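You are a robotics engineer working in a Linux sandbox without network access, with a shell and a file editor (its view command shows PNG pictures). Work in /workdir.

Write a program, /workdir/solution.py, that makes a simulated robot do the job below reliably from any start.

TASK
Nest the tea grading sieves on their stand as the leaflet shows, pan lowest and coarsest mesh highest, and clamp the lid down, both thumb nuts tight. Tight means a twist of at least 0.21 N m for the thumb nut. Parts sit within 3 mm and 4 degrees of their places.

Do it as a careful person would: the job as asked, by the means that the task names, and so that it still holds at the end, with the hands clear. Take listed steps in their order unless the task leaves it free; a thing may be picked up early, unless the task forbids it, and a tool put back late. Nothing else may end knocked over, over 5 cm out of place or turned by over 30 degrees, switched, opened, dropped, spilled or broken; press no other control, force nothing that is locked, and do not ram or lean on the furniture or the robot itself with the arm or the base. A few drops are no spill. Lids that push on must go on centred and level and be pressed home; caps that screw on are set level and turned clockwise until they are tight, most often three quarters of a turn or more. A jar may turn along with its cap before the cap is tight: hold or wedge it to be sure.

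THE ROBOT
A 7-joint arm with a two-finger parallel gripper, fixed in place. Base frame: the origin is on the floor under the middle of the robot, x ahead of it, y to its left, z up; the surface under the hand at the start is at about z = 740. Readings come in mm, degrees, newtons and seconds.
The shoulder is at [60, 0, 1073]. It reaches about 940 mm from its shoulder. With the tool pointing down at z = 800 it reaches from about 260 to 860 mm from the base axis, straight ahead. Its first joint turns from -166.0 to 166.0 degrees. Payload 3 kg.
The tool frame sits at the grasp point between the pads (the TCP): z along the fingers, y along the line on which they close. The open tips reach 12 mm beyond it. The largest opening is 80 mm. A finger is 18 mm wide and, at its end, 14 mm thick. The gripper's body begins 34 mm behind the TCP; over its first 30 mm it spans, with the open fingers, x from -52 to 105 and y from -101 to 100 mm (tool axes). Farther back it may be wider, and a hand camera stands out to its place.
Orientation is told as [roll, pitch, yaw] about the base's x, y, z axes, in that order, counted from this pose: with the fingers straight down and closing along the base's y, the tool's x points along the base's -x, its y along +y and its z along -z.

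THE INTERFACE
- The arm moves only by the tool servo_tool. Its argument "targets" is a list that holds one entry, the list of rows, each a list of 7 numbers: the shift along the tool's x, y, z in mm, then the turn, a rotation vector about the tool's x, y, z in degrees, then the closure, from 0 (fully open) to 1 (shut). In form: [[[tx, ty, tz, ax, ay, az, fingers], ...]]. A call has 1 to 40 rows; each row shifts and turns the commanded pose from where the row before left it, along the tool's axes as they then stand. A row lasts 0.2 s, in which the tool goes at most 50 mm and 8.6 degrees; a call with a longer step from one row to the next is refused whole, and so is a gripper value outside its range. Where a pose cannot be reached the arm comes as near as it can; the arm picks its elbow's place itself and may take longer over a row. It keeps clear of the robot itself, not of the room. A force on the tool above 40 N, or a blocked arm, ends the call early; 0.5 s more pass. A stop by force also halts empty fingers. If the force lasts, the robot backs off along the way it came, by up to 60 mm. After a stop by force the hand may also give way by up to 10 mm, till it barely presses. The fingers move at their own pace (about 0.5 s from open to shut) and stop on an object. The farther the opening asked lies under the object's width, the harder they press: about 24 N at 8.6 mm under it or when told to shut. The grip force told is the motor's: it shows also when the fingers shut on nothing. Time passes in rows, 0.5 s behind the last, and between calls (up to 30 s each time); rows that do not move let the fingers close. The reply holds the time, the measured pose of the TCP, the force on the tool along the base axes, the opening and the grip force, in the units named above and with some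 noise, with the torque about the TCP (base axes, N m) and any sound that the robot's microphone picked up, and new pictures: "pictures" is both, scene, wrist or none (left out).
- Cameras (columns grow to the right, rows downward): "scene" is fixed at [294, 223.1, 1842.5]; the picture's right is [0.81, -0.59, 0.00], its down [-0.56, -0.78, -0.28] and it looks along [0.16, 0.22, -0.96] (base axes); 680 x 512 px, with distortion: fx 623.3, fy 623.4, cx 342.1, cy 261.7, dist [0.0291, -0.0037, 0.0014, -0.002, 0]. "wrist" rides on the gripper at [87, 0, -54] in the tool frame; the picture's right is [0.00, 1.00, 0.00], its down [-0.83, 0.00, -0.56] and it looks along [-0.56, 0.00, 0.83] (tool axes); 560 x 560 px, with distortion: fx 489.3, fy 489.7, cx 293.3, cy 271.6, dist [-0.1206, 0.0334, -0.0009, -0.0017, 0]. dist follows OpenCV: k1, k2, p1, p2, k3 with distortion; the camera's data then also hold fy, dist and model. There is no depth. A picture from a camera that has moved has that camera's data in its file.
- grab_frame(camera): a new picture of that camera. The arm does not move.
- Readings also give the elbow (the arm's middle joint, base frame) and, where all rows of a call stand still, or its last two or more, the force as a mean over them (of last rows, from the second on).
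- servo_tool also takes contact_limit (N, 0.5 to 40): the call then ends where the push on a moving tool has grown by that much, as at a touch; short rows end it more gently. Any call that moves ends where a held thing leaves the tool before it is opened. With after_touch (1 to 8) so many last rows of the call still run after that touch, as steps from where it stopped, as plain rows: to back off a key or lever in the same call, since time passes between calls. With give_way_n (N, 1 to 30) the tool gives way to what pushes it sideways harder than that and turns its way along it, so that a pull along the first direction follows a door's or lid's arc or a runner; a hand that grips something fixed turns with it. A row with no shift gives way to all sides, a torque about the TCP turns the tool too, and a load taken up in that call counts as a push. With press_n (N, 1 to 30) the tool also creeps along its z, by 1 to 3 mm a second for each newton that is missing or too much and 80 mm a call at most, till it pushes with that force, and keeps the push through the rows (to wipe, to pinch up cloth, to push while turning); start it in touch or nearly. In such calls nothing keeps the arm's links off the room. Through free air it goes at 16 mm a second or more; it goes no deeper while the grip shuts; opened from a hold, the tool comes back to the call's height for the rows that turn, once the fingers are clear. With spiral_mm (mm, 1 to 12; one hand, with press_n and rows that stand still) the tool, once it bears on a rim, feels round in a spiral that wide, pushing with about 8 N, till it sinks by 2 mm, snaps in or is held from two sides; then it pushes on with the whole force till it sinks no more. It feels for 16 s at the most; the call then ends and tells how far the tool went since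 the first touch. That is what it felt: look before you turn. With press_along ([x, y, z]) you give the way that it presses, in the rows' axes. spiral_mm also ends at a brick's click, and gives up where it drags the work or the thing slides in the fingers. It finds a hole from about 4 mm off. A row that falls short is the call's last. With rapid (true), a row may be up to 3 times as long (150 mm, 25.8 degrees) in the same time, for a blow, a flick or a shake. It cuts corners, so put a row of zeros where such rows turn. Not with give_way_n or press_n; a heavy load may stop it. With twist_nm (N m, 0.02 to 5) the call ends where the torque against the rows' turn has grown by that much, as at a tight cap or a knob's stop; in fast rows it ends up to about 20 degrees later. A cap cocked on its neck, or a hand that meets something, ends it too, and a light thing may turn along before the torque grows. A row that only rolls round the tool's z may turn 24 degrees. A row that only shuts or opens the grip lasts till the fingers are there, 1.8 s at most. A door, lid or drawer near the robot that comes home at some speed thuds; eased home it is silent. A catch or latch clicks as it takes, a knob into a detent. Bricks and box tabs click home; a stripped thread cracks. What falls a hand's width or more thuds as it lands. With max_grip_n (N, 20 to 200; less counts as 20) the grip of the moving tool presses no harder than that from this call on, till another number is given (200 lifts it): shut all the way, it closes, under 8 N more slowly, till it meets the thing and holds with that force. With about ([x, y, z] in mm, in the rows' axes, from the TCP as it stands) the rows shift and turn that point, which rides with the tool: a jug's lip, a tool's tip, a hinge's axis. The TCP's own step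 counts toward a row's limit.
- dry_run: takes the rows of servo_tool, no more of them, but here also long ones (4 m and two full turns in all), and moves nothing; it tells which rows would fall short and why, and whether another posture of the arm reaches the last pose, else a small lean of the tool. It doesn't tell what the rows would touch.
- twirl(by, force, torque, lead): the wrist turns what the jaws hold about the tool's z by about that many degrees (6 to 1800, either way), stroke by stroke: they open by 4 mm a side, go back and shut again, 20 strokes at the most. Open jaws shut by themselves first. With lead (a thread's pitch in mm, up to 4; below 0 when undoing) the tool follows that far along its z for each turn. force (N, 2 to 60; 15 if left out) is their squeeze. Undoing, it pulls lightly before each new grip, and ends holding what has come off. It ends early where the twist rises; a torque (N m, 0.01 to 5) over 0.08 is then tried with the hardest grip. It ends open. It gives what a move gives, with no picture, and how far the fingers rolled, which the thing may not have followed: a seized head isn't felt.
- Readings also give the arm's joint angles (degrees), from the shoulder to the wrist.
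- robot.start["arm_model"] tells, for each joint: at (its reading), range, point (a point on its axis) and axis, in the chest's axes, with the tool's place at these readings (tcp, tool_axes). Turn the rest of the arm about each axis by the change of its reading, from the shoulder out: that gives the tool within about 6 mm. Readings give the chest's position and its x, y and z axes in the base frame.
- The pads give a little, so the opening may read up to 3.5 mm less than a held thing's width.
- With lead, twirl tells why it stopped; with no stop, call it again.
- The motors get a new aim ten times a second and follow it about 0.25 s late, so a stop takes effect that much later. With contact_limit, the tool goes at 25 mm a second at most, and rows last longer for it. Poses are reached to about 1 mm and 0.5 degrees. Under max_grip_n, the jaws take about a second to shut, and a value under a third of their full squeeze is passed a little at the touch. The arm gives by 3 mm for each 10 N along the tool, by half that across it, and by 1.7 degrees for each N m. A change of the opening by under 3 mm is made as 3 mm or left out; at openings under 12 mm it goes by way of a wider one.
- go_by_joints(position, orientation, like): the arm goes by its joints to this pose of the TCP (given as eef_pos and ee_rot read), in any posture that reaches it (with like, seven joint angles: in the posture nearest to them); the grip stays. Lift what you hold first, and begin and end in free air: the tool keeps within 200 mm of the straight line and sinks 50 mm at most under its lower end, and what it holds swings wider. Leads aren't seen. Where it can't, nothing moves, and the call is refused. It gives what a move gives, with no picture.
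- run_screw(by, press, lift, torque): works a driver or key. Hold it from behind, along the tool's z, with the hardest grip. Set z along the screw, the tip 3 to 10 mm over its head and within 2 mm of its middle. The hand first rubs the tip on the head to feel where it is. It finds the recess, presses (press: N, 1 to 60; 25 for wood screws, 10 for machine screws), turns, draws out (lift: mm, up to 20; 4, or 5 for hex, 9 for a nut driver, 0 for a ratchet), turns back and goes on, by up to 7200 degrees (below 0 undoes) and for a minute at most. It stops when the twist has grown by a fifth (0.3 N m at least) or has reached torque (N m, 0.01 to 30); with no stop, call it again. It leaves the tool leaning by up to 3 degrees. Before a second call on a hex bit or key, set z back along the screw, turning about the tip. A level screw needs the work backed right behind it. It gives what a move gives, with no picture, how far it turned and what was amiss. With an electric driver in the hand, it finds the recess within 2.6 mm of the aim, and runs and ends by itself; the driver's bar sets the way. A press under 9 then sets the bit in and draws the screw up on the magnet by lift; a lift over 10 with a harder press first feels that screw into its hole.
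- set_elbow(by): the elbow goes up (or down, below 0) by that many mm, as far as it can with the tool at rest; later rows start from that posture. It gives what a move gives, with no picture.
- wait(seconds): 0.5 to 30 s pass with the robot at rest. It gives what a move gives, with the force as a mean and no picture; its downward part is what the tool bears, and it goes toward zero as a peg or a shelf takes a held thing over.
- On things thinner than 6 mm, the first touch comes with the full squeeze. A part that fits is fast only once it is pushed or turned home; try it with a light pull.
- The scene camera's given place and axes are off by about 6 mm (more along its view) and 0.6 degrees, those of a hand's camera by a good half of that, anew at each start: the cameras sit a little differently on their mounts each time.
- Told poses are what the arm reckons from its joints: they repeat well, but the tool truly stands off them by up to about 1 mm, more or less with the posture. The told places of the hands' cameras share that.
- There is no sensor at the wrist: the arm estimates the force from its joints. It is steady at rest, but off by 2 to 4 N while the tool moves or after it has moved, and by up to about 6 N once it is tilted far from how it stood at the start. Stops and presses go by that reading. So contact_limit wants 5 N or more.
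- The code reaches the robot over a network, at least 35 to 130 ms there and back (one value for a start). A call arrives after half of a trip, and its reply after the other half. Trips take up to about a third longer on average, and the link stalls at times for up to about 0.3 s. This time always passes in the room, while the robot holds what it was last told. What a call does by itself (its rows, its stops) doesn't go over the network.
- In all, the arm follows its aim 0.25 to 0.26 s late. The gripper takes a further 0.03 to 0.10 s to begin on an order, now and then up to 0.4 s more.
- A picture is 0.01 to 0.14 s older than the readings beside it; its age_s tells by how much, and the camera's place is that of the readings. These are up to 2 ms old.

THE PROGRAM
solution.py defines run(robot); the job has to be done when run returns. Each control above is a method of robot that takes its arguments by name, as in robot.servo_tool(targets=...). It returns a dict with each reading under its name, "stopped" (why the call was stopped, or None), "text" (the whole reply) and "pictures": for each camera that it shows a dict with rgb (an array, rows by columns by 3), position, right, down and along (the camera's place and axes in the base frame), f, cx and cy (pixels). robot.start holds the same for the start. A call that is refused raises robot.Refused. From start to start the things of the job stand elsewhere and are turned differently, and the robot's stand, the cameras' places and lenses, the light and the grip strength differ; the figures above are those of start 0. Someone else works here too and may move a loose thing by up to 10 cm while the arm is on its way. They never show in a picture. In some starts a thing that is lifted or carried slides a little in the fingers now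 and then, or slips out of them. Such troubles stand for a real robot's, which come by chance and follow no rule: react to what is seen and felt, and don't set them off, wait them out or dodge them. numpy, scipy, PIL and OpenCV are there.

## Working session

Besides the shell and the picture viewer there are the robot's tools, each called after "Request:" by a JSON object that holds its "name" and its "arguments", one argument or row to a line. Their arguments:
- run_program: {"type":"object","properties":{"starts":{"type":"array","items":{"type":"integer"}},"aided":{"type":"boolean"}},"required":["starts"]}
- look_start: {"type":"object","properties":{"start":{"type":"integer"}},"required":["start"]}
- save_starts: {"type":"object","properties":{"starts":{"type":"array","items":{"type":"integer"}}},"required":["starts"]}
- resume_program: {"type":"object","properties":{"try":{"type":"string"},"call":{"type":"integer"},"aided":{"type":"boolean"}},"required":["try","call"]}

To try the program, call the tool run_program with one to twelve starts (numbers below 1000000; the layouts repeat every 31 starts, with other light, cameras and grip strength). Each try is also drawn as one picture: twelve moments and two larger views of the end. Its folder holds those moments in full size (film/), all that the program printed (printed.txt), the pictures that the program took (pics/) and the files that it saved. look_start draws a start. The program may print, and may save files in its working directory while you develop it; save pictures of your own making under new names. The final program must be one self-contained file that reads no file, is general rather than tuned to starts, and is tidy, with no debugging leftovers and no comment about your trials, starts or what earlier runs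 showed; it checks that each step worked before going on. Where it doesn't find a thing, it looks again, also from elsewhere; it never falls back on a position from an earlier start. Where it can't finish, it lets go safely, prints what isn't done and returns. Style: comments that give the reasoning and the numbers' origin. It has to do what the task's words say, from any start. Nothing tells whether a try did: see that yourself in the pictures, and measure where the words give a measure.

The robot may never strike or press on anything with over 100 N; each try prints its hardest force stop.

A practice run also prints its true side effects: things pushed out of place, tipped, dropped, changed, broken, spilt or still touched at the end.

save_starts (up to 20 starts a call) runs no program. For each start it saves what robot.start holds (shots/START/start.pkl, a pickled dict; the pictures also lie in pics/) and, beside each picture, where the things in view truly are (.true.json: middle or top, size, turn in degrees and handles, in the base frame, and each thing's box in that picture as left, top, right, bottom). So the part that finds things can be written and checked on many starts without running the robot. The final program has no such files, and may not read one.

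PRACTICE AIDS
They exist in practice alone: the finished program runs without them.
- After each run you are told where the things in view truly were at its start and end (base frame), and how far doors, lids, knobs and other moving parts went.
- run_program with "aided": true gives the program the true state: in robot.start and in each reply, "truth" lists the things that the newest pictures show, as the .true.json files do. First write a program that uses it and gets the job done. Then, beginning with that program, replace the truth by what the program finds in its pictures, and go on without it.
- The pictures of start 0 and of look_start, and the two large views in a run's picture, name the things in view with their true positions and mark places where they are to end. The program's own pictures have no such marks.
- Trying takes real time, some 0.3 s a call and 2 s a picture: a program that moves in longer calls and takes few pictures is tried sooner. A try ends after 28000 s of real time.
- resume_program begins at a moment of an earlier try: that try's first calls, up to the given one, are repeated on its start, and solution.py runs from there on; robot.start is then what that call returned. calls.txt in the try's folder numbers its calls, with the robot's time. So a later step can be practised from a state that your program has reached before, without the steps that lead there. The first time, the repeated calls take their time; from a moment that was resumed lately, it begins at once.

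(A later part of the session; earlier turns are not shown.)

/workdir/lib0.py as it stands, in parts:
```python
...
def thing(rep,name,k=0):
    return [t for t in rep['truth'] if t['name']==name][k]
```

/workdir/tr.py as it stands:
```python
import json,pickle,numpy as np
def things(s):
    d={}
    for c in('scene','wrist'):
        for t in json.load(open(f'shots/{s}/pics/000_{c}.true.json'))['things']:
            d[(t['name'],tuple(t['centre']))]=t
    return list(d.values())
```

```bash
cd /workdir; mkdir -p src; cat > src/a_base.py <<'E'
"""Nest the tea sieves on their stand, put the lid and the clamp bar on, and tighten both thumb nuts.

Lengths are in mm, angles in degrees and forces in N, in the base frame unless a name says otherwise.
"""
import itertools

import cv2
import numpy as np
from scipy.spatial.transform import Rotation

# ----------------------------------------------------------------------------------------------
# The kit. Sizes are those of the parts, measured in close pictures; heights count from a part's foot.
# ----------------------------------------------------------------------------------------------
TABLE = 740.0                                # the work surface, as the robot's description gives it
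# The leaflet's order. The bands read 1, 1.4, 2, 2.8 and 4 mm, so the coarsest mesh ends highest.
RINGS = ("pan", "blue", "green", "yellow", "orange", "red")
RING_RADIUS, RING_HEIGHT = 52.0, 32.0
SKIRT = 8.0                                  # the narrower foot that enters the ring below
PITCH = RING_HEIGHT - SKIRT                  # what each nested ring adds to the stack
WALL_RADIUS = 50.5                           # the middle of a ring's 3 mm wall
LID_PLATE, LID_HEIGHT, KNOB_RADIUS = 11.0, 27.0, 21.0
BAR_LENGTH, BAR_WIDTH, BAR_HEIGHT, BAR_HOLE = 196.0, 28.0, 10.0, 5.0
REST_LENGTH, REST_WIDTH, REST_HEIGHT = 100.0, 40.0, 13.0
NUT_RADIUS, NUT_BOSS, NUT_HEIGHT, NUT_HOLE = 16.0, 6.0, 17.0, 4.2
PLATE_LENGTH, PLATE_WIDTH, PLATE_HEIGHT = 210.0, 136.0, 16.0
POST_OFFSET, POST_RADIUS, POST_SHOULDER = 80.0, 8.0, 188.0
STUD_RADIUS, STUD_TOP, THREAD_PITCH = 4.0, 219.0, 1.25
LEAFLET_WIDTH, LEAFLET_LENGTH, LEAFLET_LEAN = 420.0, 324.0, 55.0

UP = np.array([0.0, 0.0, 1.0])
TOOL_DOWN = np.diag([-1.0, 1.0, -1.0])       # the tool's axes at roll = pitch = yaw = 0


class Trouble(Exception):
    """A step did not work out; the caller may look again and repeat it."""


# ----------------------------------------------------------------------------------------------
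# Geometry
# ----------------------------------------------------------------------------------------------
def turn(axis, angle):
    return Rotation.from_rotvec(np.asarray(axis, float) * angle, degrees=True).as_matrix()


def heading(angle):
    return np.array([np.cos(np.radians(angle)), np.sin(np.radians(angle)), 0.0])


def bearing(vector):
    return float(np.degrees(np.arctan2(vector[1], vector[0])))


def wrap(angle, period=360.0):
    return (angle + period / 2) % period - period / 2


def gap(a, b):
    """The distance between two points as seen from above."""
    return float(np.hypot(a[0] - b[0], a[1] - b[1]))


def at_height(point, z):
    return np.array([point[0], point[1], z], float)


def circle(radius, z, count=36):
    a = np.linspace(0, 2 * np.pi, count, endpoint=False)
    return np.c_[radius * np.cos(a), radius * np.sin(a), np.full(count, float(z))]


def grid(*axes):
    return np.stack(np.meshgrid(*axes, indexing="ij"), -1).reshape(-1, len(axes)).astype(float)


class Pose:
    """A place p and axes R (columns). `a @ b` is b, given in a's frame, in a's parent frame."""

    def __init__(self, p, R=None):
        self.p = np.array(p, float)
        self.R = np.eye(3) if R is None else np.array(R, float)

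    def __matmul__(self, other):
        return Pose(self.p + self.R @ other.p, self.R @ other.R)

    def inverse(self):
        return Pose(-self.R.T @ self.p, self.R.T)

    def apply(self, points):
        return np.asarray(points, float) @ self.R.T + self.p

    def local(self, points):
        return (np.asarray(points, float) - self.p) @ self.R

    def shifted(self, by):
        return Pose(self.p + by, self.R)

    def at(self, z):
        return Pose(at_height(self.p, z), self.R)

    def nudged(self, six):
        """Shifted by six[:3] and turned by the rotation vector six[3:], both in its own axes."""
        return self @ Pose(six[:3], turn(six[3:], 1.0))

    def angle_to(self, other):
        return float(np.degrees(Rotation.from_matrix(self.R.T @ other.R).magnitude()))

    def towards(self, other, share):
        vector = Rotation.from_matrix(self.R.T @ other.R).as_rotvec(degrees=True)
        return Pose(self.p + share * (other.p - self.p), self.R @ turn(vector, share))

    @property
    def yaw(self):
        """The turn about the vertical, for a part and for the tool alike."""
        return bearing(self.R[:, 1]) - 90.0

    @property
    def tilt(self):
        return float(np.degrees(np.arccos(min(1.0, abs(self.R[2, 2])))))


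def upright(point, yaw=0.0):
    return Pose(point, turn(UP, yaw))


def tool_down(point, yaw):
    return Pose(point, turn(UP, yaw) @ TOOL_DOWN)


def steps(poses, shift, angle):
    """The poses that cut the way through `poses` into steps of at most this shift and angle."""
    out = []
    for a, b in zip(poses, poses[1:]):
        count = int(np.ceil(max(np.linalg.norm(b.p - a.p) / shift, a.angle_to(b) / angle, 1e-6)))
        out += [a.towards(b, (i + 1) / count) for i in range(count)]
    return out

E
cat > src/b_arm.py <<'E'

# ----------------------------------------------------------------------------------------------
# The arm
# ----------------------------------------------------------------------------------------------
class Kinematics:
    """The arm's chain as robot.start describes it, always solved with the elbow straight up."""

    def __init__(self, start):
        model = start["arm_model"]
        chest = Pose(start["chest position"], np.array(start["chest axes"]).T)
        self.zero = np.array(model["at"], float)
        self.limits = np.array(model["range"], float)
        self.points = chest.apply(model["point"])
        self.axes = np.array(model["axis"]) @ chest.R.T
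        self.axes /= np.linalg.norm(self.axes, axis=1)[:, None]
        self.tool = chest @ Pose(model["tcp"], Rotation.from_matrix(np.array(model["tool_axes"]).T).as_matrix())
        self.shoulder = self.points[1]

    def forward(self, angles):
        """The tool's pose, and a point on each joint's axis with that axis."""
        turns = Rotation.from_rotvec(self.axes * (angles - self.zero)[:, None], degrees=True).as_matrix()
        R, p = np.eye(3), np.zeros(3)
        points, axes = np.empty((7, 3)), np.empty((7, 3))
        for i in range(7):
            points[i], axes[i] = R @ self.points[i] + p, R @ self.axes[i]
            R = R @ turns[i]
            p = points[i] - R @ self.points[i]
        return Pose(p, R) @ self.tool, points, axes

    def azimuth(self, point):
        return bearing(point - self.shoulder)

    def wrist(self, pose):
        """The wrist's centre: 210 mm up the tool, then 88 mm square to that towards the shoulder."""
        top = pose.p - 210.0 * pose.R[:, 2]
        back = at_height(self.shoulder - top, 0.0)
        back -= (back @ pose.R[:, 2]) * pose.R[:, 2]
        return top + 88.0 * back / np.linalg.norm(back)

    def stretch(self, pose):
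        """From the shoulder to the wrist's centre: 719 mm with the arm straight."""
        return float(np.linalg.norm(self.wrist(pose) - self.shoulder))

    def roll(self, pose):
        """About what the last joint reads at this pose."""
        middle = self.limits[6].mean()
        return middle + wrap(self.azimuth(pose.p) - pose.yaw - middle)

    def within_reach(self, pose):
        """A quick test. Under 225 mm of stretch the elbow is folded to its stop."""
        return 225.0 < self.stretch(pose) < 712.0 and abs(self.roll(pose) - self.limits[6].mean()) < 156.0

    def inverse(self, pose):
        """The joint angles of this pose with the third joint at 0, or None."""
        angles = np.array([self.azimuth(pose.p), 25.0, 0.0, 115.0, 0.0, 40.0, self.roll(pose)])
        free = [0, 1, 3, 4, 5, 6]
        for _ in range(40):
            tool, points, axes = self.forward(angles)
            # 300 mm of shift weigh as much as one radian of turn.
            error = np.r_[(pose.p - tool.p) / 300.0, Rotation.from_matrix(pose.R @ tool.R.T).as_rotvec()]
            if np.linalg.norm(error) < 1e-3:
                inside = (angles > self.limits[:, 0] + 2).all() and (angles < self.limits[:, 1] - 2).all()
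                return angles if inside else None
            J = np.vstack([np.cross(axes, tool.p - points).T / 300.0, axes.T])[:, free]
            step = np.degrees(np.linalg.solve(J.T @ J + 1e-4 * np.eye(6), J.T @ error))
            angles[free] += step * min(1.0, 20.0 / np.abs(step).max())
        return None


class Arm:
    """Moves by absolute poses. servo_tool takes steps from the commanded pose, so that is kept as `aim`."""

    SPEED = 110.0    # mm/s. The stop by force comes 0.25 s late; at this pace a collision stays under 100 N.
    TOUCH = 6.0      # N. The force reading wanders by up to 4 N while the tool moves.

    def __init__(self, robot):
        self.robot = robot
        self.kin = Kinematics(robot.start)
        self.closure = 0.0
        self.read(robot.start)
        self.aim = self.pose

    def read(self, reply):
        self.reply = reply
        self.pose = Pose(reply["eef_pos"],
                         Rotation.from_euler("xyz", reply["ee_rot"], degrees=True).as_matrix() @ TOOL_DOWN)
        self.width = float(reply["width"])
        return reply

    def miss(self, goal):
        return float(np.linalg.norm(self.pose.p - goal.p))

    def send(self, poses, **options):
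        """One servo_tool call, a row for each pose. Returns why it stopped, or None."""
        rows = []
        for a, b in zip([self.aim] + poses, poses):
            step = a.inverse() @ b
            vector = Rotation.from_matrix(step.R).as_rotvec(degrees=True)
            rows.append([float(v) for v in (*step.p, *vector, self.closure)])
        stopped = self.read(self.robot.servo_tool(targets=[rows], **options))["stopped"]
        # A stop, a press or a row that falls short leaves the commanded pose where the tool is.
        lost = stopped or "press_n" in options or self.miss(poses[-1]) > 3.0 or self.pose.angle_to(poses[-1]) > 1.5
        self.aim = self.pose if lost else poses[-1]
        return stopped

    def move(self, *goals, speed=SPEED):
        """Straight lines through free air; raises Trouble where the tool does not arrive."""
        poses = steps([self.aim, *goals], speed * 0.2, 8.0)
        for first in range(0, len(poses), 40):
            part = poses[first:first + 40]
            stopped = self.send(part)
            if stopped:
                raise Trouble(stopped)
            if self.miss(part[-1]) > 8.0:
                raise Trouble("the arm fell short of a pose")

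    def settle(self, goal, tolerance=0.45):
        """Move, then take out what friction in the joints has left over (up to 1 mm)."""
        self.move(goal, speed=60.0)
        for _ in range(3):
            if gap(self.pose.p, goal.p) < tolerance and self.pose.angle_to(goal) < 0.4:
                break
            share = self.pose.towards(goal, 0.8)
            self.move(self.aim @ (self.pose.inverse() @ share))

    def feel(self, by):
        """Shift slowly and stop at a touch. Returns whether there was one."""
        stopped = self.send(steps([self.aim, self.aim.shifted(by)], 3.0, 8.0)[:40], contact_limit=self.TOUCH)
        if stopped and "force" not in stopped:
            raise Trouble(stopped)
        return bool(stopped)

    def jump(self, goal):
        """Go by the joints, high over the work. This also puts the elbow back up: it wanders in servo rows."""
        angles = self.kin.inverse(goal)
        if angles is None:
            raise Trouble("a pose is out of reach")
        rpy = Rotation.from_matrix(goal.R @ TOOL_DOWN).as_euler("xyz", degrees=True)
        try:
            reply = self.robot.go_by_joints(position=goal.p.tolist(), orientation=rpy.tolist(), like=angles.tolist())
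        except self.robot.Refused as refusal:
            raise Trouble(str(refusal))
        self.read(reply)
        self.aim = goal if self.miss(goal) < 3.0 else self.pose
        if reply["stopped"] or self.miss(goal) > 8.0:
            raise Trouble(reply["stopped"] or "the arm fell short of a pose")

    def jaws(self, opening):
        self.closure = float(np.clip(1.0 - opening / 80.0, 0.0, 1.0))
        self.send([self.aim] * 2)

E
cat > src/c_plan.py <<'E'

# ----------------------------------------------------------------------------------------------
# Room to move: the hand is a set of boxes and capsules, what stands about is a cloud of balls
# ----------------------------------------------------------------------------------------------
# (x, y and z ranges in the tool's axes), from the robot's description and pictures of the hand.
HAND_BOXES = np.array([
    [[-24, 24], [-104, 104], [-62, -34]],      # the body, thinner at its lower end
    [[-35, 35], [-104, 104], [-152, -62]],     # the body, and the grip on the last link
    [[-53, -20], [-19, 19], [-98, -34]],       # the box on its back
    [[70, 112], [-17, 17], [-86, -39]],        # the camera
    [[30, 80], [-8, 8], [-112, -62]],          # the camera's stalk
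], float)
HIGH = TABLE + 330.0    # travel by the joints may sink 50 mm; the tips then still clear the 265 mm leaflet


def box_distance(points, boxes):
    """The least distance from each point to the boxes, below 0 inside one."""
    out = np.abs(points[:, None] - boxes.mean(2)) - (boxes[..., 1] - boxes[..., 0]) / 2
    return (np.linalg.norm(np.maximum(out, 0), axis=2) + np.minimum(out.max(2), 0)).min(1)


def line_distance(points, a, b):
    share = np.clip((points - a) @ (b - a) / ((b - a) @ (b - a)), 0, 1)
    return np.linalg.norm(points - a - share[:, None] * (b - a), axis=1)


def balls(points, radius):
    return np.c_[points, np.full(len(points), float(radius))]


class Part:
    """A loose thing. Its pose has the origin under its middle, z up, and y along a bar."""

    def __init__(self, name, pose):
        self.name = name
        self.kind = "ring" if name in RINGS else name.split()[0]
        self.pose = pose

    @property
    def half_size(self):
        return {"ring": (RING_RADIUS, RING_RADIUS, RING_HEIGHT), "lid": (RING_RADIUS, RING_RADIUS, LID_HEIGHT),
                "nut": (NUT_RADIUS, NUT_RADIUS, NUT_HEIGHT), "bar": (BAR_WIDTH / 2, BAR_LENGTH / 2, BAR_HEIGHT),
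                "rest": (REST_WIDTH / 2, REST_LENGTH / 2, REST_HEIGHT)}[self.kind]

    def outline(self):
        """Points on its edges and its top, in its own frame."""
        x, y, top = self.half_size
        if self.kind in ("bar", "rest"):
            return grid(np.linspace(-x, x, 3), np.linspace(-y, y, int(y / 5)), [0, top])
        if self.kind == "lid":
            return np.vstack([circle(x, LID_PLATE), circle(36, LID_PLATE, 18), circle(KNOB_RADIUS, top, 14)])
        return np.vstack([circle(x, top, int(x)), circle(x, top / 3, int(x)), circle(x / 2, top, 8)])

    def distance(self, points):
        """From points given in its own frame to its hull."""
        x, y, top = self.half_size
        if self.kind == "bar":
            return box_distance(points, np.array([[[-x, x], [-y, y], [0, top]]]))
        out = np.c_[np.hypot(points[:, 0], points[:, 1]) - x, np.abs(points[:, 2] - top / 2) - top / 2]
        return np.linalg.norm(np.maximum(out, 0), axis=1) + np.minimum(out.max(1), 0)


class Grip:
    """A way to hold a part: the tool's pose at the pick, and the part's pose in the tool once the jaws are shut."""

    def __init__(self, pose, held, opening, cost=0.0):
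        self.pose, self.held, self.opening, self.cost = pose, held, opening, cost


class Room:
    """What is known to stand on the table, and the plans that keep the arm clear of it."""

    def __init__(self, kin):
        self.kin = kin
        self.stand = None      # origin under the seat's middle, x away from the robot, y through the posts
        self.leaflet = None    # origin in the middle of its lower edge, x towards its back
        self.parts = {}

    def seat(self, level):
        """The foot of the part at this level of the stack: the pan's is 0, the lid's 6."""
        return self.stand.shifted(UP * (PLATE_HEIGHT + level * PITCH))

    def stud(self, side):
        return self.stand.apply([0.0, side * POST_OFFSET, STUD_TOP])

    def cloud(self, without=None):
        found = [balls(part.pose.apply(part.outline()), 1.0) for part in self.parts.values() if part is not without]
        plate = grid(np.linspace(-1, 1, 12) * PLATE_WIDTH / 2, np.linspace(-1, 1, 18) * PLATE_LENGTH / 2,
                     [PLATE_HEIGHT])
        posts = grid([0], [-POST_OFFSET, POST_OFFSET], np.arange(POST_SHOULDER - POST_RADIUS, PLATE_HEIGHT, -7))
        studs = grid([0], [-POST_OFFSET, POST_OFFSET], np.arange(STUD_TOP - STUD_RADIUS, POST_SHOULDER, -5))
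        found += [balls(self.stand.apply(plate), 0.0), balls(self.stand.apply(posts), POST_RADIUS),
                  balls(self.stand.apply(studs), STUD_RADIUS)]
        if self.leaflet is not None:
            board = self.leaflet @ Pose([0, 0, 0], turn([0, 1, 0], -LEAFLET_LEAN))
            sheet = grid(np.linspace(0, LEAFLET_LENGTH, 17), np.linspace(-1, 1, 22) * LEAFLET_WIDTH / 2, [0])
            found.append(balls(board.apply(sheet), 12.0))    # its place is known to about a centimetre
        return np.vstack(found)

    def clearance(self, pose, opening, cloud, load=None):
        """The least gap between the cloud and the hand, the wrist and the load (a part and its pose in the tool)."""
        cloud = cloud[np.hypot(*(cloud[:, :2] - pose.p[:2]).T) < 330.0]
        # A finger is 18 by 14 mm at its end and 27 mm thick at its root.
        half = opening / 2
        fingers = [[[-10, 10], sorted([s * half, s * (half + thick)]), z]
                   for s in (-1, 1) for thick, z in ((14, [-7, 12]), (27, [-34, -7]))]
        corners = np.vstack([grid(*box) for box in HAND_BOXES[[0, 2, 3]]])
        least = pose.apply(corners)[:, 2].min() - TABLE
        if not len(cloud):
            return least
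        points = cloud[:, :3]
        gaps = box_distance(pose.local(points), np.vstack([HAND_BOXES, fingers]))
        # The last two links stand along the tool. The forearm's fork passes the wrist's centre on the left.
        wrist = self.kin.wrist(pose)
        left = heading(self.kin.azimuth(wrist) + 90.0)
        back = self.kin.shoulder + UP * 150.0 - wrist
        for a, b, radius in ((pose.apply([0, 0, -150]), pose.apply([0, 0, -250]), 48.0),
                             (pose.apply([0, 0, -210]), wrist, 55.0),
                             (wrist, wrist + 75.0 * left, 62.0),
                             (wrist + 40.0 * left, wrist + 0.4 * back, 62.0)):
            gaps = np.minimum(gaps, line_distance(points, a, b) - radius)
        if load is not None:
            part, held = load
            gaps = np.minimum(gaps, part.distance((pose @ held).local(points)))
        return min(least, float((gaps - cloud[:, 3]).min()))

    def way_clearance(self, poses, opening, cloud, load=None, needed=-np.inf):
        """The least clearance along a way; gives up as soon as that is under what is needed."""
        least = np.inf
        for pose in poses[:1] + steps(poses, 14.0, 7.0):
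            if not self.kin.within_reach(pose):
                return -np.inf
            least = min(least, self.clearance(pose, opening, cloud, load))
            if least < needed:
                break
        return least

    def overhead(self, pose):
        """The way up from a pose to the height of travel; at the edge of reach it draws in at the top."""
        top = pose.at(max(HIGH, pose.p[2]))
        while self.kin.stretch(top) > 700.0:
            top = top.shifted(-5.0 * heading(self.kin.azimuth(top.p)))
        return [pose, pose.at(max(pose.p[2], TABLE + 240.0)), top]

    def best(self, options, cloud, needed=3.0, ample=14.0):
        """The grip with the least cost, counting a lack of room as one, that can be reached from above."""
        ranked = []
        for grip in options:
            if self.kin.within_reach(grip.pose):
                room = self.clearance(grip.pose, grip.opening, cloud)
                if room >= needed:
                    ranked.append((grip.cost + max(0.0, ample - room), grip))
        ranked.sort(key=lambda entry: entry[0])
        choice, lowest = None, np.inf
        for bound, grip in ranked:
            if bound >= lowest:
                break
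            way = self.overhead(grip.pose)
            room = self.way_clearance(way, grip.opening, cloud, needed=needed)
            cost = grip.cost + max(0.0, ample - room)
            if room >= needed and cost < lowest and all(self.kin.inverse(p) is not None for p in way[::2]):
                choice, lowest = grip, cost
        return choice

    def strain(self, pose):
        """A cost for poses near the arm's full stretch or the last joint's ends, where it follows badly."""
        return (0.3 * max(0.0, self.kin.stretch(pose) - 690.0)
                + 0.2 * max(0.0, abs(self.kin.roll(pose) - self.kin.limits[6].mean()) - 135.0))

    def ring_grips(self, part):
        """A ring is wider than the jaws, so one finger goes inside and they pinch its wall.

        For one beyond the reach of an upright tool the tool leans outwards; the pads then tip the ring up
        until its wall lies flat on them, so it sits in the hand just the same.
        """
        outward = self.kin.azimuth(part.pose.p) - part.pose.yaw
        for swing, side, lean in itertools.product(range(-180, 180, 10), (-1, 1), (0, 6, 11, 16, 21)):
            if lean and (abs(swing) > 60 or self.kin.stretch(tool_down(part.pose.p, 0.0)) < 690.0):
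                continue
            inward = heading(outward + swing)
            # The pads, 17 mm tall, lie wholly on the wall with the TCP 9 mm under the rim. A leaning tool
            # grips higher, to keep the hand's low end off the neighbours.
            depth = 9.0 if lean < 11 else 6.0
            square = tool_down(at_height(-WALL_RADIUS * inward, RING_HEIGHT - depth), outward + swing + 90.0 * side)
            pose = part.pose @ Pose(square.p, turn(np.cross(inward, UP), lean) @ square.R)
            yield Grip(pose, square.inverse(), 22.0, 0.5 * lean + 0.02 * abs(swing) + self.strain(pose))

    def round_grips(self, part, height, opening):
        """From above on a knob or a nut. One beyond the reach of an upright tool is taken with a lean."""
        outward = self.kin.azimuth(part.pose.p) - part.pose.yaw
        for swing, lean in itertools.product(range(-180, 180, 15), (0, 10, 20, 30)):
            if lean and swing not in (0, -180):
                continue
            grip = Pose([0, 0, height + 0.15 * lean],
                        turn(heading(outward - 90.0), lean) @ tool_down([0, 0, 0], outward + swing).R)
            pose = part.pose @ grip
            yield Grip(pose, grip.inverse(), opening, lean + 0.02 * abs(swing) + self.strain(pose))

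    def bar_grips(self, part, offsets, leans=(0,)):
        """Across the bar, its tips 1.5 mm over the bar's underside, so that it can be set on a flat top.

        The offset is towards the camera, which then has the nearer hole in full view.
        """
        for offset, side, lean in itertools.product(offsets, (-1, 1), leans):
            square = tool_down([0, 0, 13.5 + 0.12 * abs(lean)], 90.0 * side)
            grip = Pose(square.p + offset * square.R[:, 0], square.R @ turn([0, 1, 0], lean))
            pose = part.pose @ grip
            yield Grip(pose, grip.inverse(), 46.0,
                       0.05 * abs(offset - offsets[0]) + 0.2 * abs(lean) + self.strain(pose))

    def placings(self, part, held, foot):
        """The tool poses that put a held part down on this foot; a round part may be turned at will."""
        period = 180 if part.kind == "bar" else 5
        for yaw in range(0, 360, period):
            pose = foot @ upright([0, 0, 0], yaw) @ held.inverse()
            # Rings are let down by their near wall: the far one is harder to reach and close to the leaflet.
            if part.kind != "ring" or self.stand.local(pose.p)[0] < -40.0:
                yield Grip(pose, held, 0.0, self.strain(pose))

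    def carry(self, start, goal, part, held, opening):
        """A way for a held part from one pose in free air to another.

        It stays as low as the neighbours allow, so that a part that slips has the least way to fall, and
        rises only in front of its goal. Where no low way is free it goes over the posts.
        """
        cloud, load = self.cloud(part), (part, held)
        needed = min(8.0, min(self.clearance(p, opening, cloud, load) for p in (start, goal)) - 0.5)

        def route(*points):
            # The last joint cannot go all the way round, so the turn is shared out by that joint's angle.
            points = [start.p, *points]
            run = np.cumsum([0.0] + [gap(a, b) for a, b in zip(points, points[1:])])
            poses = [start]
            for point, share in zip(points[1:], run[1:] / max(run[-1], 1.0)):
                roll = (1 - share) * self.kin.roll(start) + share * self.kin.roll(goal)
                poses.append(tool_down(point, self.kin.azimuth(point) - roll))
            return poses

        def halved(a, b):
            return [(a + b) / 2, b]

        ways = []
        low = max(start.p[2], TABLE + RING_HEIGHT + 12.0 - held.apply(part.outline())[:, 2].max() * -1)
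        if gap(start.p, goal.p) < 60.0:
            ways.append([start, start.at(max(start.p[2], goal.p[2])), goal.at(max(start.p[2], goal.p[2])), goal])
        back = -self.stand.R[:, 0] if gap(goal.p, self.stand.p) < 110.0 else np.zeros(3)
        fronts = [goal.shifted(back * distance) for distance in (130.0, 170.0)]
        detours = [None] + [self.stand.apply([x, y, 0]) for x in (-150, -220, -290) for y in (-300, -200, 200, 300)]
        for front, detour in itertools.product(fronts, detours):
            end = at_height(front.p, low)
            middle = (start.p + end) / 2 if detour is None else detour
            middle = at_height(middle, low)
            poses = route(*halved(at_height(start.p, low), middle), *halved(middle, end))[1:-1]
            ways.append([start, start.at(low), *poses, front.at(low), front.at(max(low, goal.p[2])),
                         goal.at(max(low, goal.p[2])), goal])
        ways.sort(key=lambda way: sum(np.linalg.norm(a.p - b.p) for a, b in zip(way, way[1:])))
        up, down = self.overhead(start), self.overhead(goal)
        middle = (up[-1].p + down[-1].p) / 2
        ways.append(up + route(*halved(up[-1].p, middle), *halved(middle, down[-1].p))[1:-1] + down[::-1])
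        for way in ways:
            if self.way_clearance(way, opening, cloud, load, needed) >= needed:
                return way
        raise Trouble(f"there is no free way for the {part.name}")

E
cat > offplan.py <<'E'
import sys,time,pickle
from tr import things
exec(''.join(open(f'src/{f}.py').read() for f in ('a_base','b_arm','c_plan')))
np.set_printoptions(precision=0,suppress=True)
def setup(s):
    st=pickle.load(open(f'shots/{s}/start.pkl','rb')); room=Room(Kinematics(st)); T=things(s); k=0
    for t in T:
        foot=[*t['centre'][:2],t['foot_top_z'][0]]; n=t['name']
        if n=='sieve stand':
            room.stand=upright(foot,bearing(foot)+wrap(t['yaw']+90-bearing(foot),180))
        elif n=='thumb nut': k+=1; room.parts[f'nut {k}']=Part(f'nut {k}',upright(foot))
        elif n=='clamp bar':
            room.parts['bar']=Part('bar',upright(foot,t['yaw']+90)); room.parts['rest']=Part('rest',upright(at_height(foot,TABLE),t['yaw']+90))
        elif n in('bar rest','leaflet'): pass
        else:
            n={'brass pan':'pan','sieve lid':'lid'}.get(n,n.split()[0]); room.parts[n]=Part(n,upright(foot))
    return room
if __name__=='__main__':
  for s in map(int,sys.argv[1:]):
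    room=setup(s); t0=time.time(); out=f'{s}:'
    bar=room.parts['bar']; g=room.best(room.bar_grips(bar,(0,15,-15,30,-30,50,-50)),room.cloud(bar)); out+=f' bar {g and round(room.clearance(g.pose,46,room.cloud(bar)))}'
    del room.parts['bar']
    for lev,n in enumerate(RINGS):
        part=room.parts[n]; cloud=room.cloud(part); g=room.best(room.ring_grips(part),cloud)
        if g is None: out+=f' | {n} NONE'; part.pose=room.seat(lev); continue
        opts=list(room.placings(part,g.held,room.seat(lev).shifted(UP*(SKIRT+6))))
        for o in opts: o.opening=22
        pl=room.best(opts,cloud)
        out+=f' | {n[:3]} t{g.pose.tilt:.0f} c{room.way_clearance(room.overhead(g.pose),22,cloud):.0f} s{room.kin.stretch(g.pose):.0f} q{room.kin.roll(g.pose):.0f}'
        if pl is None: out+=' NOPLACE'
        else:
            out+=f'>{room.kin.roll(pl.pose):.0f} c{room.way_clearance(room.overhead(pl.pose),22,cloud):.0f}'
            try:
                w=room.carry(g.pose.shifted(UP*44),pl.pose,part,g.held,3); out+=' L' if max(p.p[2] for p in w)<1000 else ' HIGH'
            except Trouble: out+=' NOWAY'
        part.pose=room.seat(lev)
    print(out,f'{time.time()-t0:.0f}s')
E
python3 offplan.py $(seq 0 30)
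```

```text
0: bar None | pan t0 c44 s521 q90>87 c18 L | blu t0 c33 s660 q90>86 c16 L | gre t0 c28 s514 q90>86 c16 L | yel t11 c40 s698 q90>88 c18 L | ora t0 c32 s642 q-90>-58 c16 L | red t0 c57 s474 q90>88 c16 L 2s
1: bar None | pan t6 c13 s705 q-69>-66 c14 L | blu t0 c24 s610 q90>90 c16 L | gre t0 c57 s407 q90>88 c16 L | yel t6 c24 s684 q90>90 c16 L | ora t0 c16 s573 q79>87 c16 L | red t0 c57 s444 q90>65 c16 L 2s
2: bar None | pan t0 c40 s625 q90>86 c24 L | blu t0 c16 s668 q90>87 c16 L | gre t0 c57 s300 q90>87 c16 L | yel t0 c34 s599 q90>85 c16 L | ora t0 c57 s496 q90>85 c16 L | red t0 c55 s521 q90>87 c16 L 2s
3: bar None | pan t0 c25 s672 q90>85 c17 L | blu t0 c23 s650 q-27>-85 c14 L | gre t0 c57 s292 q90>86 c16 L | yel t0 c29 s676 q90>90 c16 L | ora t0 c43 s501 q90>88 c16 L | red t0 c42 s507 q90>86 c16 L 2s
4: bar None | pan t0 c24 s574 q90>86 c24 L | blu t0 c25 s631 q90>89 c16 L | gre t0 c57 s400 q90>85 c16 L | yel t0 c52 s661 q90>90 c16 L | orange NONE | red t0 c57 s438 q90>88 c16 L 2s
5: bar None | pan t16 c28 s690 q90>90 c21 L | blu t0 c24 s555 q90>84 c16 L | gre t0 c57 s339 q90>87 c16 L | yel t0 c57 s663 q90>88 c16 L | ora t0 c44 s565 q90>87 c16 L | red t0 c57 s386 q90>79 c16 L 2s
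6: bar None | pan t0 c44 s640 q90>86 c25 L | blu t0 c26 s515 q90>87 c16 L | green NONE | yel t16 c30 s686 q90>88 c19 L | ora t0 c37 s417 q-90>-68 c16 L | red t0 c57 s334 q90>87 c16 L 2s
7: bar None | pan t0 c39 s550 q90>93 c16 L | blu t0 c24 s586 q90>90 c14 L | gre t0 c57 s347 q90>93 c16 L | yel t0 c57 s698 q90>89 c14 L | ora t0 c32 s512 q-90>-48 c16 L | red t0 c57 s413 q90>87 c16 L 2s
8: bar None | pan t0 c36 s530 q90>77 c24 L | blu t0 c16 s650 q79>85 c16 L | gre t0 c39 s546 q90>87 c16 L | yel t0 c29 s598 q90>86 c16 L | ora t16 c15 s690 q27>87 c19 L | red t0 c56 s517 q90>86 c16 L 2s
9: bar None | pan t0 c29 s553 q90>85 c19 L | blu t0 c27 s614 q-6>-56 c14 L | gre t0 c57 s325 q90>88 c16 L | yel t11 c40 s688 q90>89 c19 L | ora t0 c26 s515 q-90>-71 c16 L | red t0 c35 s473 q90>89 c16 L 2s
10: bar None | pan t0 c49 s451 q90>86 c25 L | blu t0 c57 s300 q90>87 c16 L | gre t0 c57 s369 q90>90 c16 L | yel t0 c18 s610 q79>88 c16 L | ora t6 c20 s624 q-90>-72 c16 L | red t0 c50 s461 q90>85 c16 L 2s
11: bar None | pan t0 c24 s690 q90>67 c21 L | blu t0 c24 s456 q90>56 c16 L | gre t0 c57 s409 q90>70 c16 L | yel t0 c57 s661 q90>51 c16 L | ora t0 c42 s513 q-90>-97 c16 L | red t0 c57 s260 q90>58 c16 L 2s
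12: bar None | pan t21 c18 s704 q69>63 c19 L | blu t0 c57 s537 q90>66 c16 L | gre t0 c40 s561 q90>50 c16 L | yel t11 c40 s683 q90>67 c14 L | ora t0 c20 s676 q90>43 c16 L | red t0 c57 s246 q-55>-129 c16 L 2s
13: bar None | pan t0 c24 s680 q90>86 c25 L | blu t0 c14 s514 q79>86 c16 L | gre t0 c47 s472 q90>85 c16 L | yel t0 c57 s684 q90>72 c15 L | ora t0 c16 s665 q-24>87 c16 L | red t0 c27 s383 q90>75 c16 L 2s
14: bar None | pan t0 c43 s628 q90>88 c25 L | blu t0 c38 s507 q90>88 c16 L | gre t0 c36 s384 q90>86 c16 L | yel t0 c57 s667 q90>87 c16 L | ora t0 c14 s513 q90>86 c16 L | red t0 c47 s280 q90>86 c16 L 2s
15: bar None | pan t0 c32 s494 q90>88 c16 L | blu t0 c18 s551 q90>86 c14 L | gre t0 c24 s246 q-161>89 c16 L | yel t0 c57 s666 q90>89 c16 L | ora t0 c39 s371 q90>86 c15 L | red t0 c57 s248 q-22>-59 c16 L 2s
16: bar None | pan t16 c17 s711 q79>58 c15 L | blu t0 c34 s559 q90>85 c16 L | gre t0 c22 s607 q90>62 c16 L | yel t16 c30 s686 q90>85 c18 L | ora t0 c57 s553 q90>84 c16 L | red t0 c57 s341 q90>86 c16 L 1s
17: bar None | pan t0 c45 s510 q90>85 c25 L | blu t0 c56 s609 q90>88 c16 L | gre t0 c50 s448 q90>86 c16 L | yel t0 c55 s700 q90>86 c16 L | ora t0 c15 s656 q16>86 c16 L | red t0 c57 s381 q90>86 c16 L 2s
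18: bar None | pan t11 c16 s691 q90>67 c20 L | blu t0 c46 s521 q90>85 c16 L | gre t0 c50 s502 q90>67 c16 L | yel t0 c57 s687 q90>86 c16 L | ora t11 c16 s609 q-90>-79 c17 L | red t0 c55 s263 q90>88 c16 L 2s
19: bar None | pan t0 c32 s591 q90>88 c20 L | blu t0 c34 s563 q90>87 c16 L | gre t0 c39 s249 q-133>86 c16 L | yel t0 c57 s682 q90>87 c16 L | ora t0 c46 s385 q90>85 c16 L | red t0 c57 s362 q90>88 c16 L 1s
20: bar None | pan t16 c19 s690 q90>88 c27 L | blu t0 c57 s564 q90>85 c16 L | gre t0 c31 s452 q90>87 c16 L | yel t11 c40 s696 q90>87 c19 L | ora t0 c45 s617 q-90>-73 c16 L | red t0 c57 s303 q90>88 c16 L 1s
21: bar None | pan t0 c24 s687 q90>85 c18 L | blu t0 c28 s492 q90>64 c16 L | gre t0 c57 s421 q90>87 c15 L | yel t0 c57 s641 q90>87 c16 L | ora t0 c17 s497 q-90>-78 c14 L | red t0 c57 s311 q90>53 c16 L 2s
22: bar None | pan t0 c30 s686 q90>69 c19 L | blu t0 c44 s639 q90>89 c16 L | gre t0 c43 s484 q90>89 c16 L | yel t0 c51 s688 q90>87 c16 L | ora t0 c16 s631 q79>87 c16 L | red t0 c57 s300 q90>88 c16 L 2s
23: bar None | pan t11 c28 s689 q90>87 c22 L | blu t0 c24 s594 q90>77 c15 L | gre t0 c47 s488 q90>89 c16 L | yel t6 c30 s692 q90>88 c16 L | ora t0 c16 s652 q-90>-69 c16 L | red t0 c57 s429 q90>70 c15 L 2s
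24: bar None | pan t0 c29 s593 q90>86 c24 L | blu t0 c31 s562 q90>89 c16 L | gre t0 c43 s379 q90>85 c16 L | yel t0 c57 s692 q90>85 c16 L | ora t0 c36 s517 q-90>-64 c16 L | red t0 c57 s274 q90>87 c16 L 2s
25: bar None | pan t0 c29 s666 q90>71 c19 L | blu t0 c20 s557 q90>85 c16 L | gre t0 c39 s468 q90>89 c16 L | yel t0 c33 s684 q90>89 c16 L | ora t0 c16 s609 q90>89 c16 L | red t0 c57 s412 q90>85 c16 L 2s
26: bar None | pan t0 c45 s655 q90>88 c25 L | blu t0 c45 s580 q90>74 c16 L | gre t0 c57 s257 q90>85 c16 L | yel t6 c46 s694 q90>88 c16 L | ora t0 c41 s483 q-90>-66 c15 L | red t0 c57 s247 q90>76 c16 L 2s
27: bar None | pan t21 c20 s689 q90>86 c21 L | blu t0 c16 s674 q79>87 c16 L | gre t0 c39 s494 q90>89 c16 L | yel t11 c14 s700 q-79>-61 c15 L | ora t0 c32 s630 q-90>-63 c16 L | red t0 c57 s550 q90>88 c16 L 2s
28: bar None | pan t0 c30 s667 q90>89 c21 L | blu t0 c18 s510 q90>89 c16 L | gre t0 c46 s383 q90>85 c16 L | yel t0 c57 s689 q90>82 c15 L | ora t0 c17 s602 q-4>85 c16 L | red t0 c57 s366 q90>83 c16 L 2s
29: bar None | pan t0 c50 s551 q90>86 c17 L | blu t0 c26 s585 q90>87 c16 L | gre t0 c39 s380 q90>88 c16 L | yel t0 c24 s643 q90>87 c16 L | ora t0 c19 s549 q90>88 c16 L | red t0 c46 s482 q90>89 c16 L 2s
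30: bar None | pan t0 c30 s586 q90>88 c25 L | blu t0 c40 s536 q90>90 c16 L | gre t0 c55 s305 q90>87 c16 L | yel t16 c30 s694 q90>89 c19 L | ora t0 c44 s481 q90>85 c16 L | red t0 c57 s262 q90>85 c16 L 1s
```

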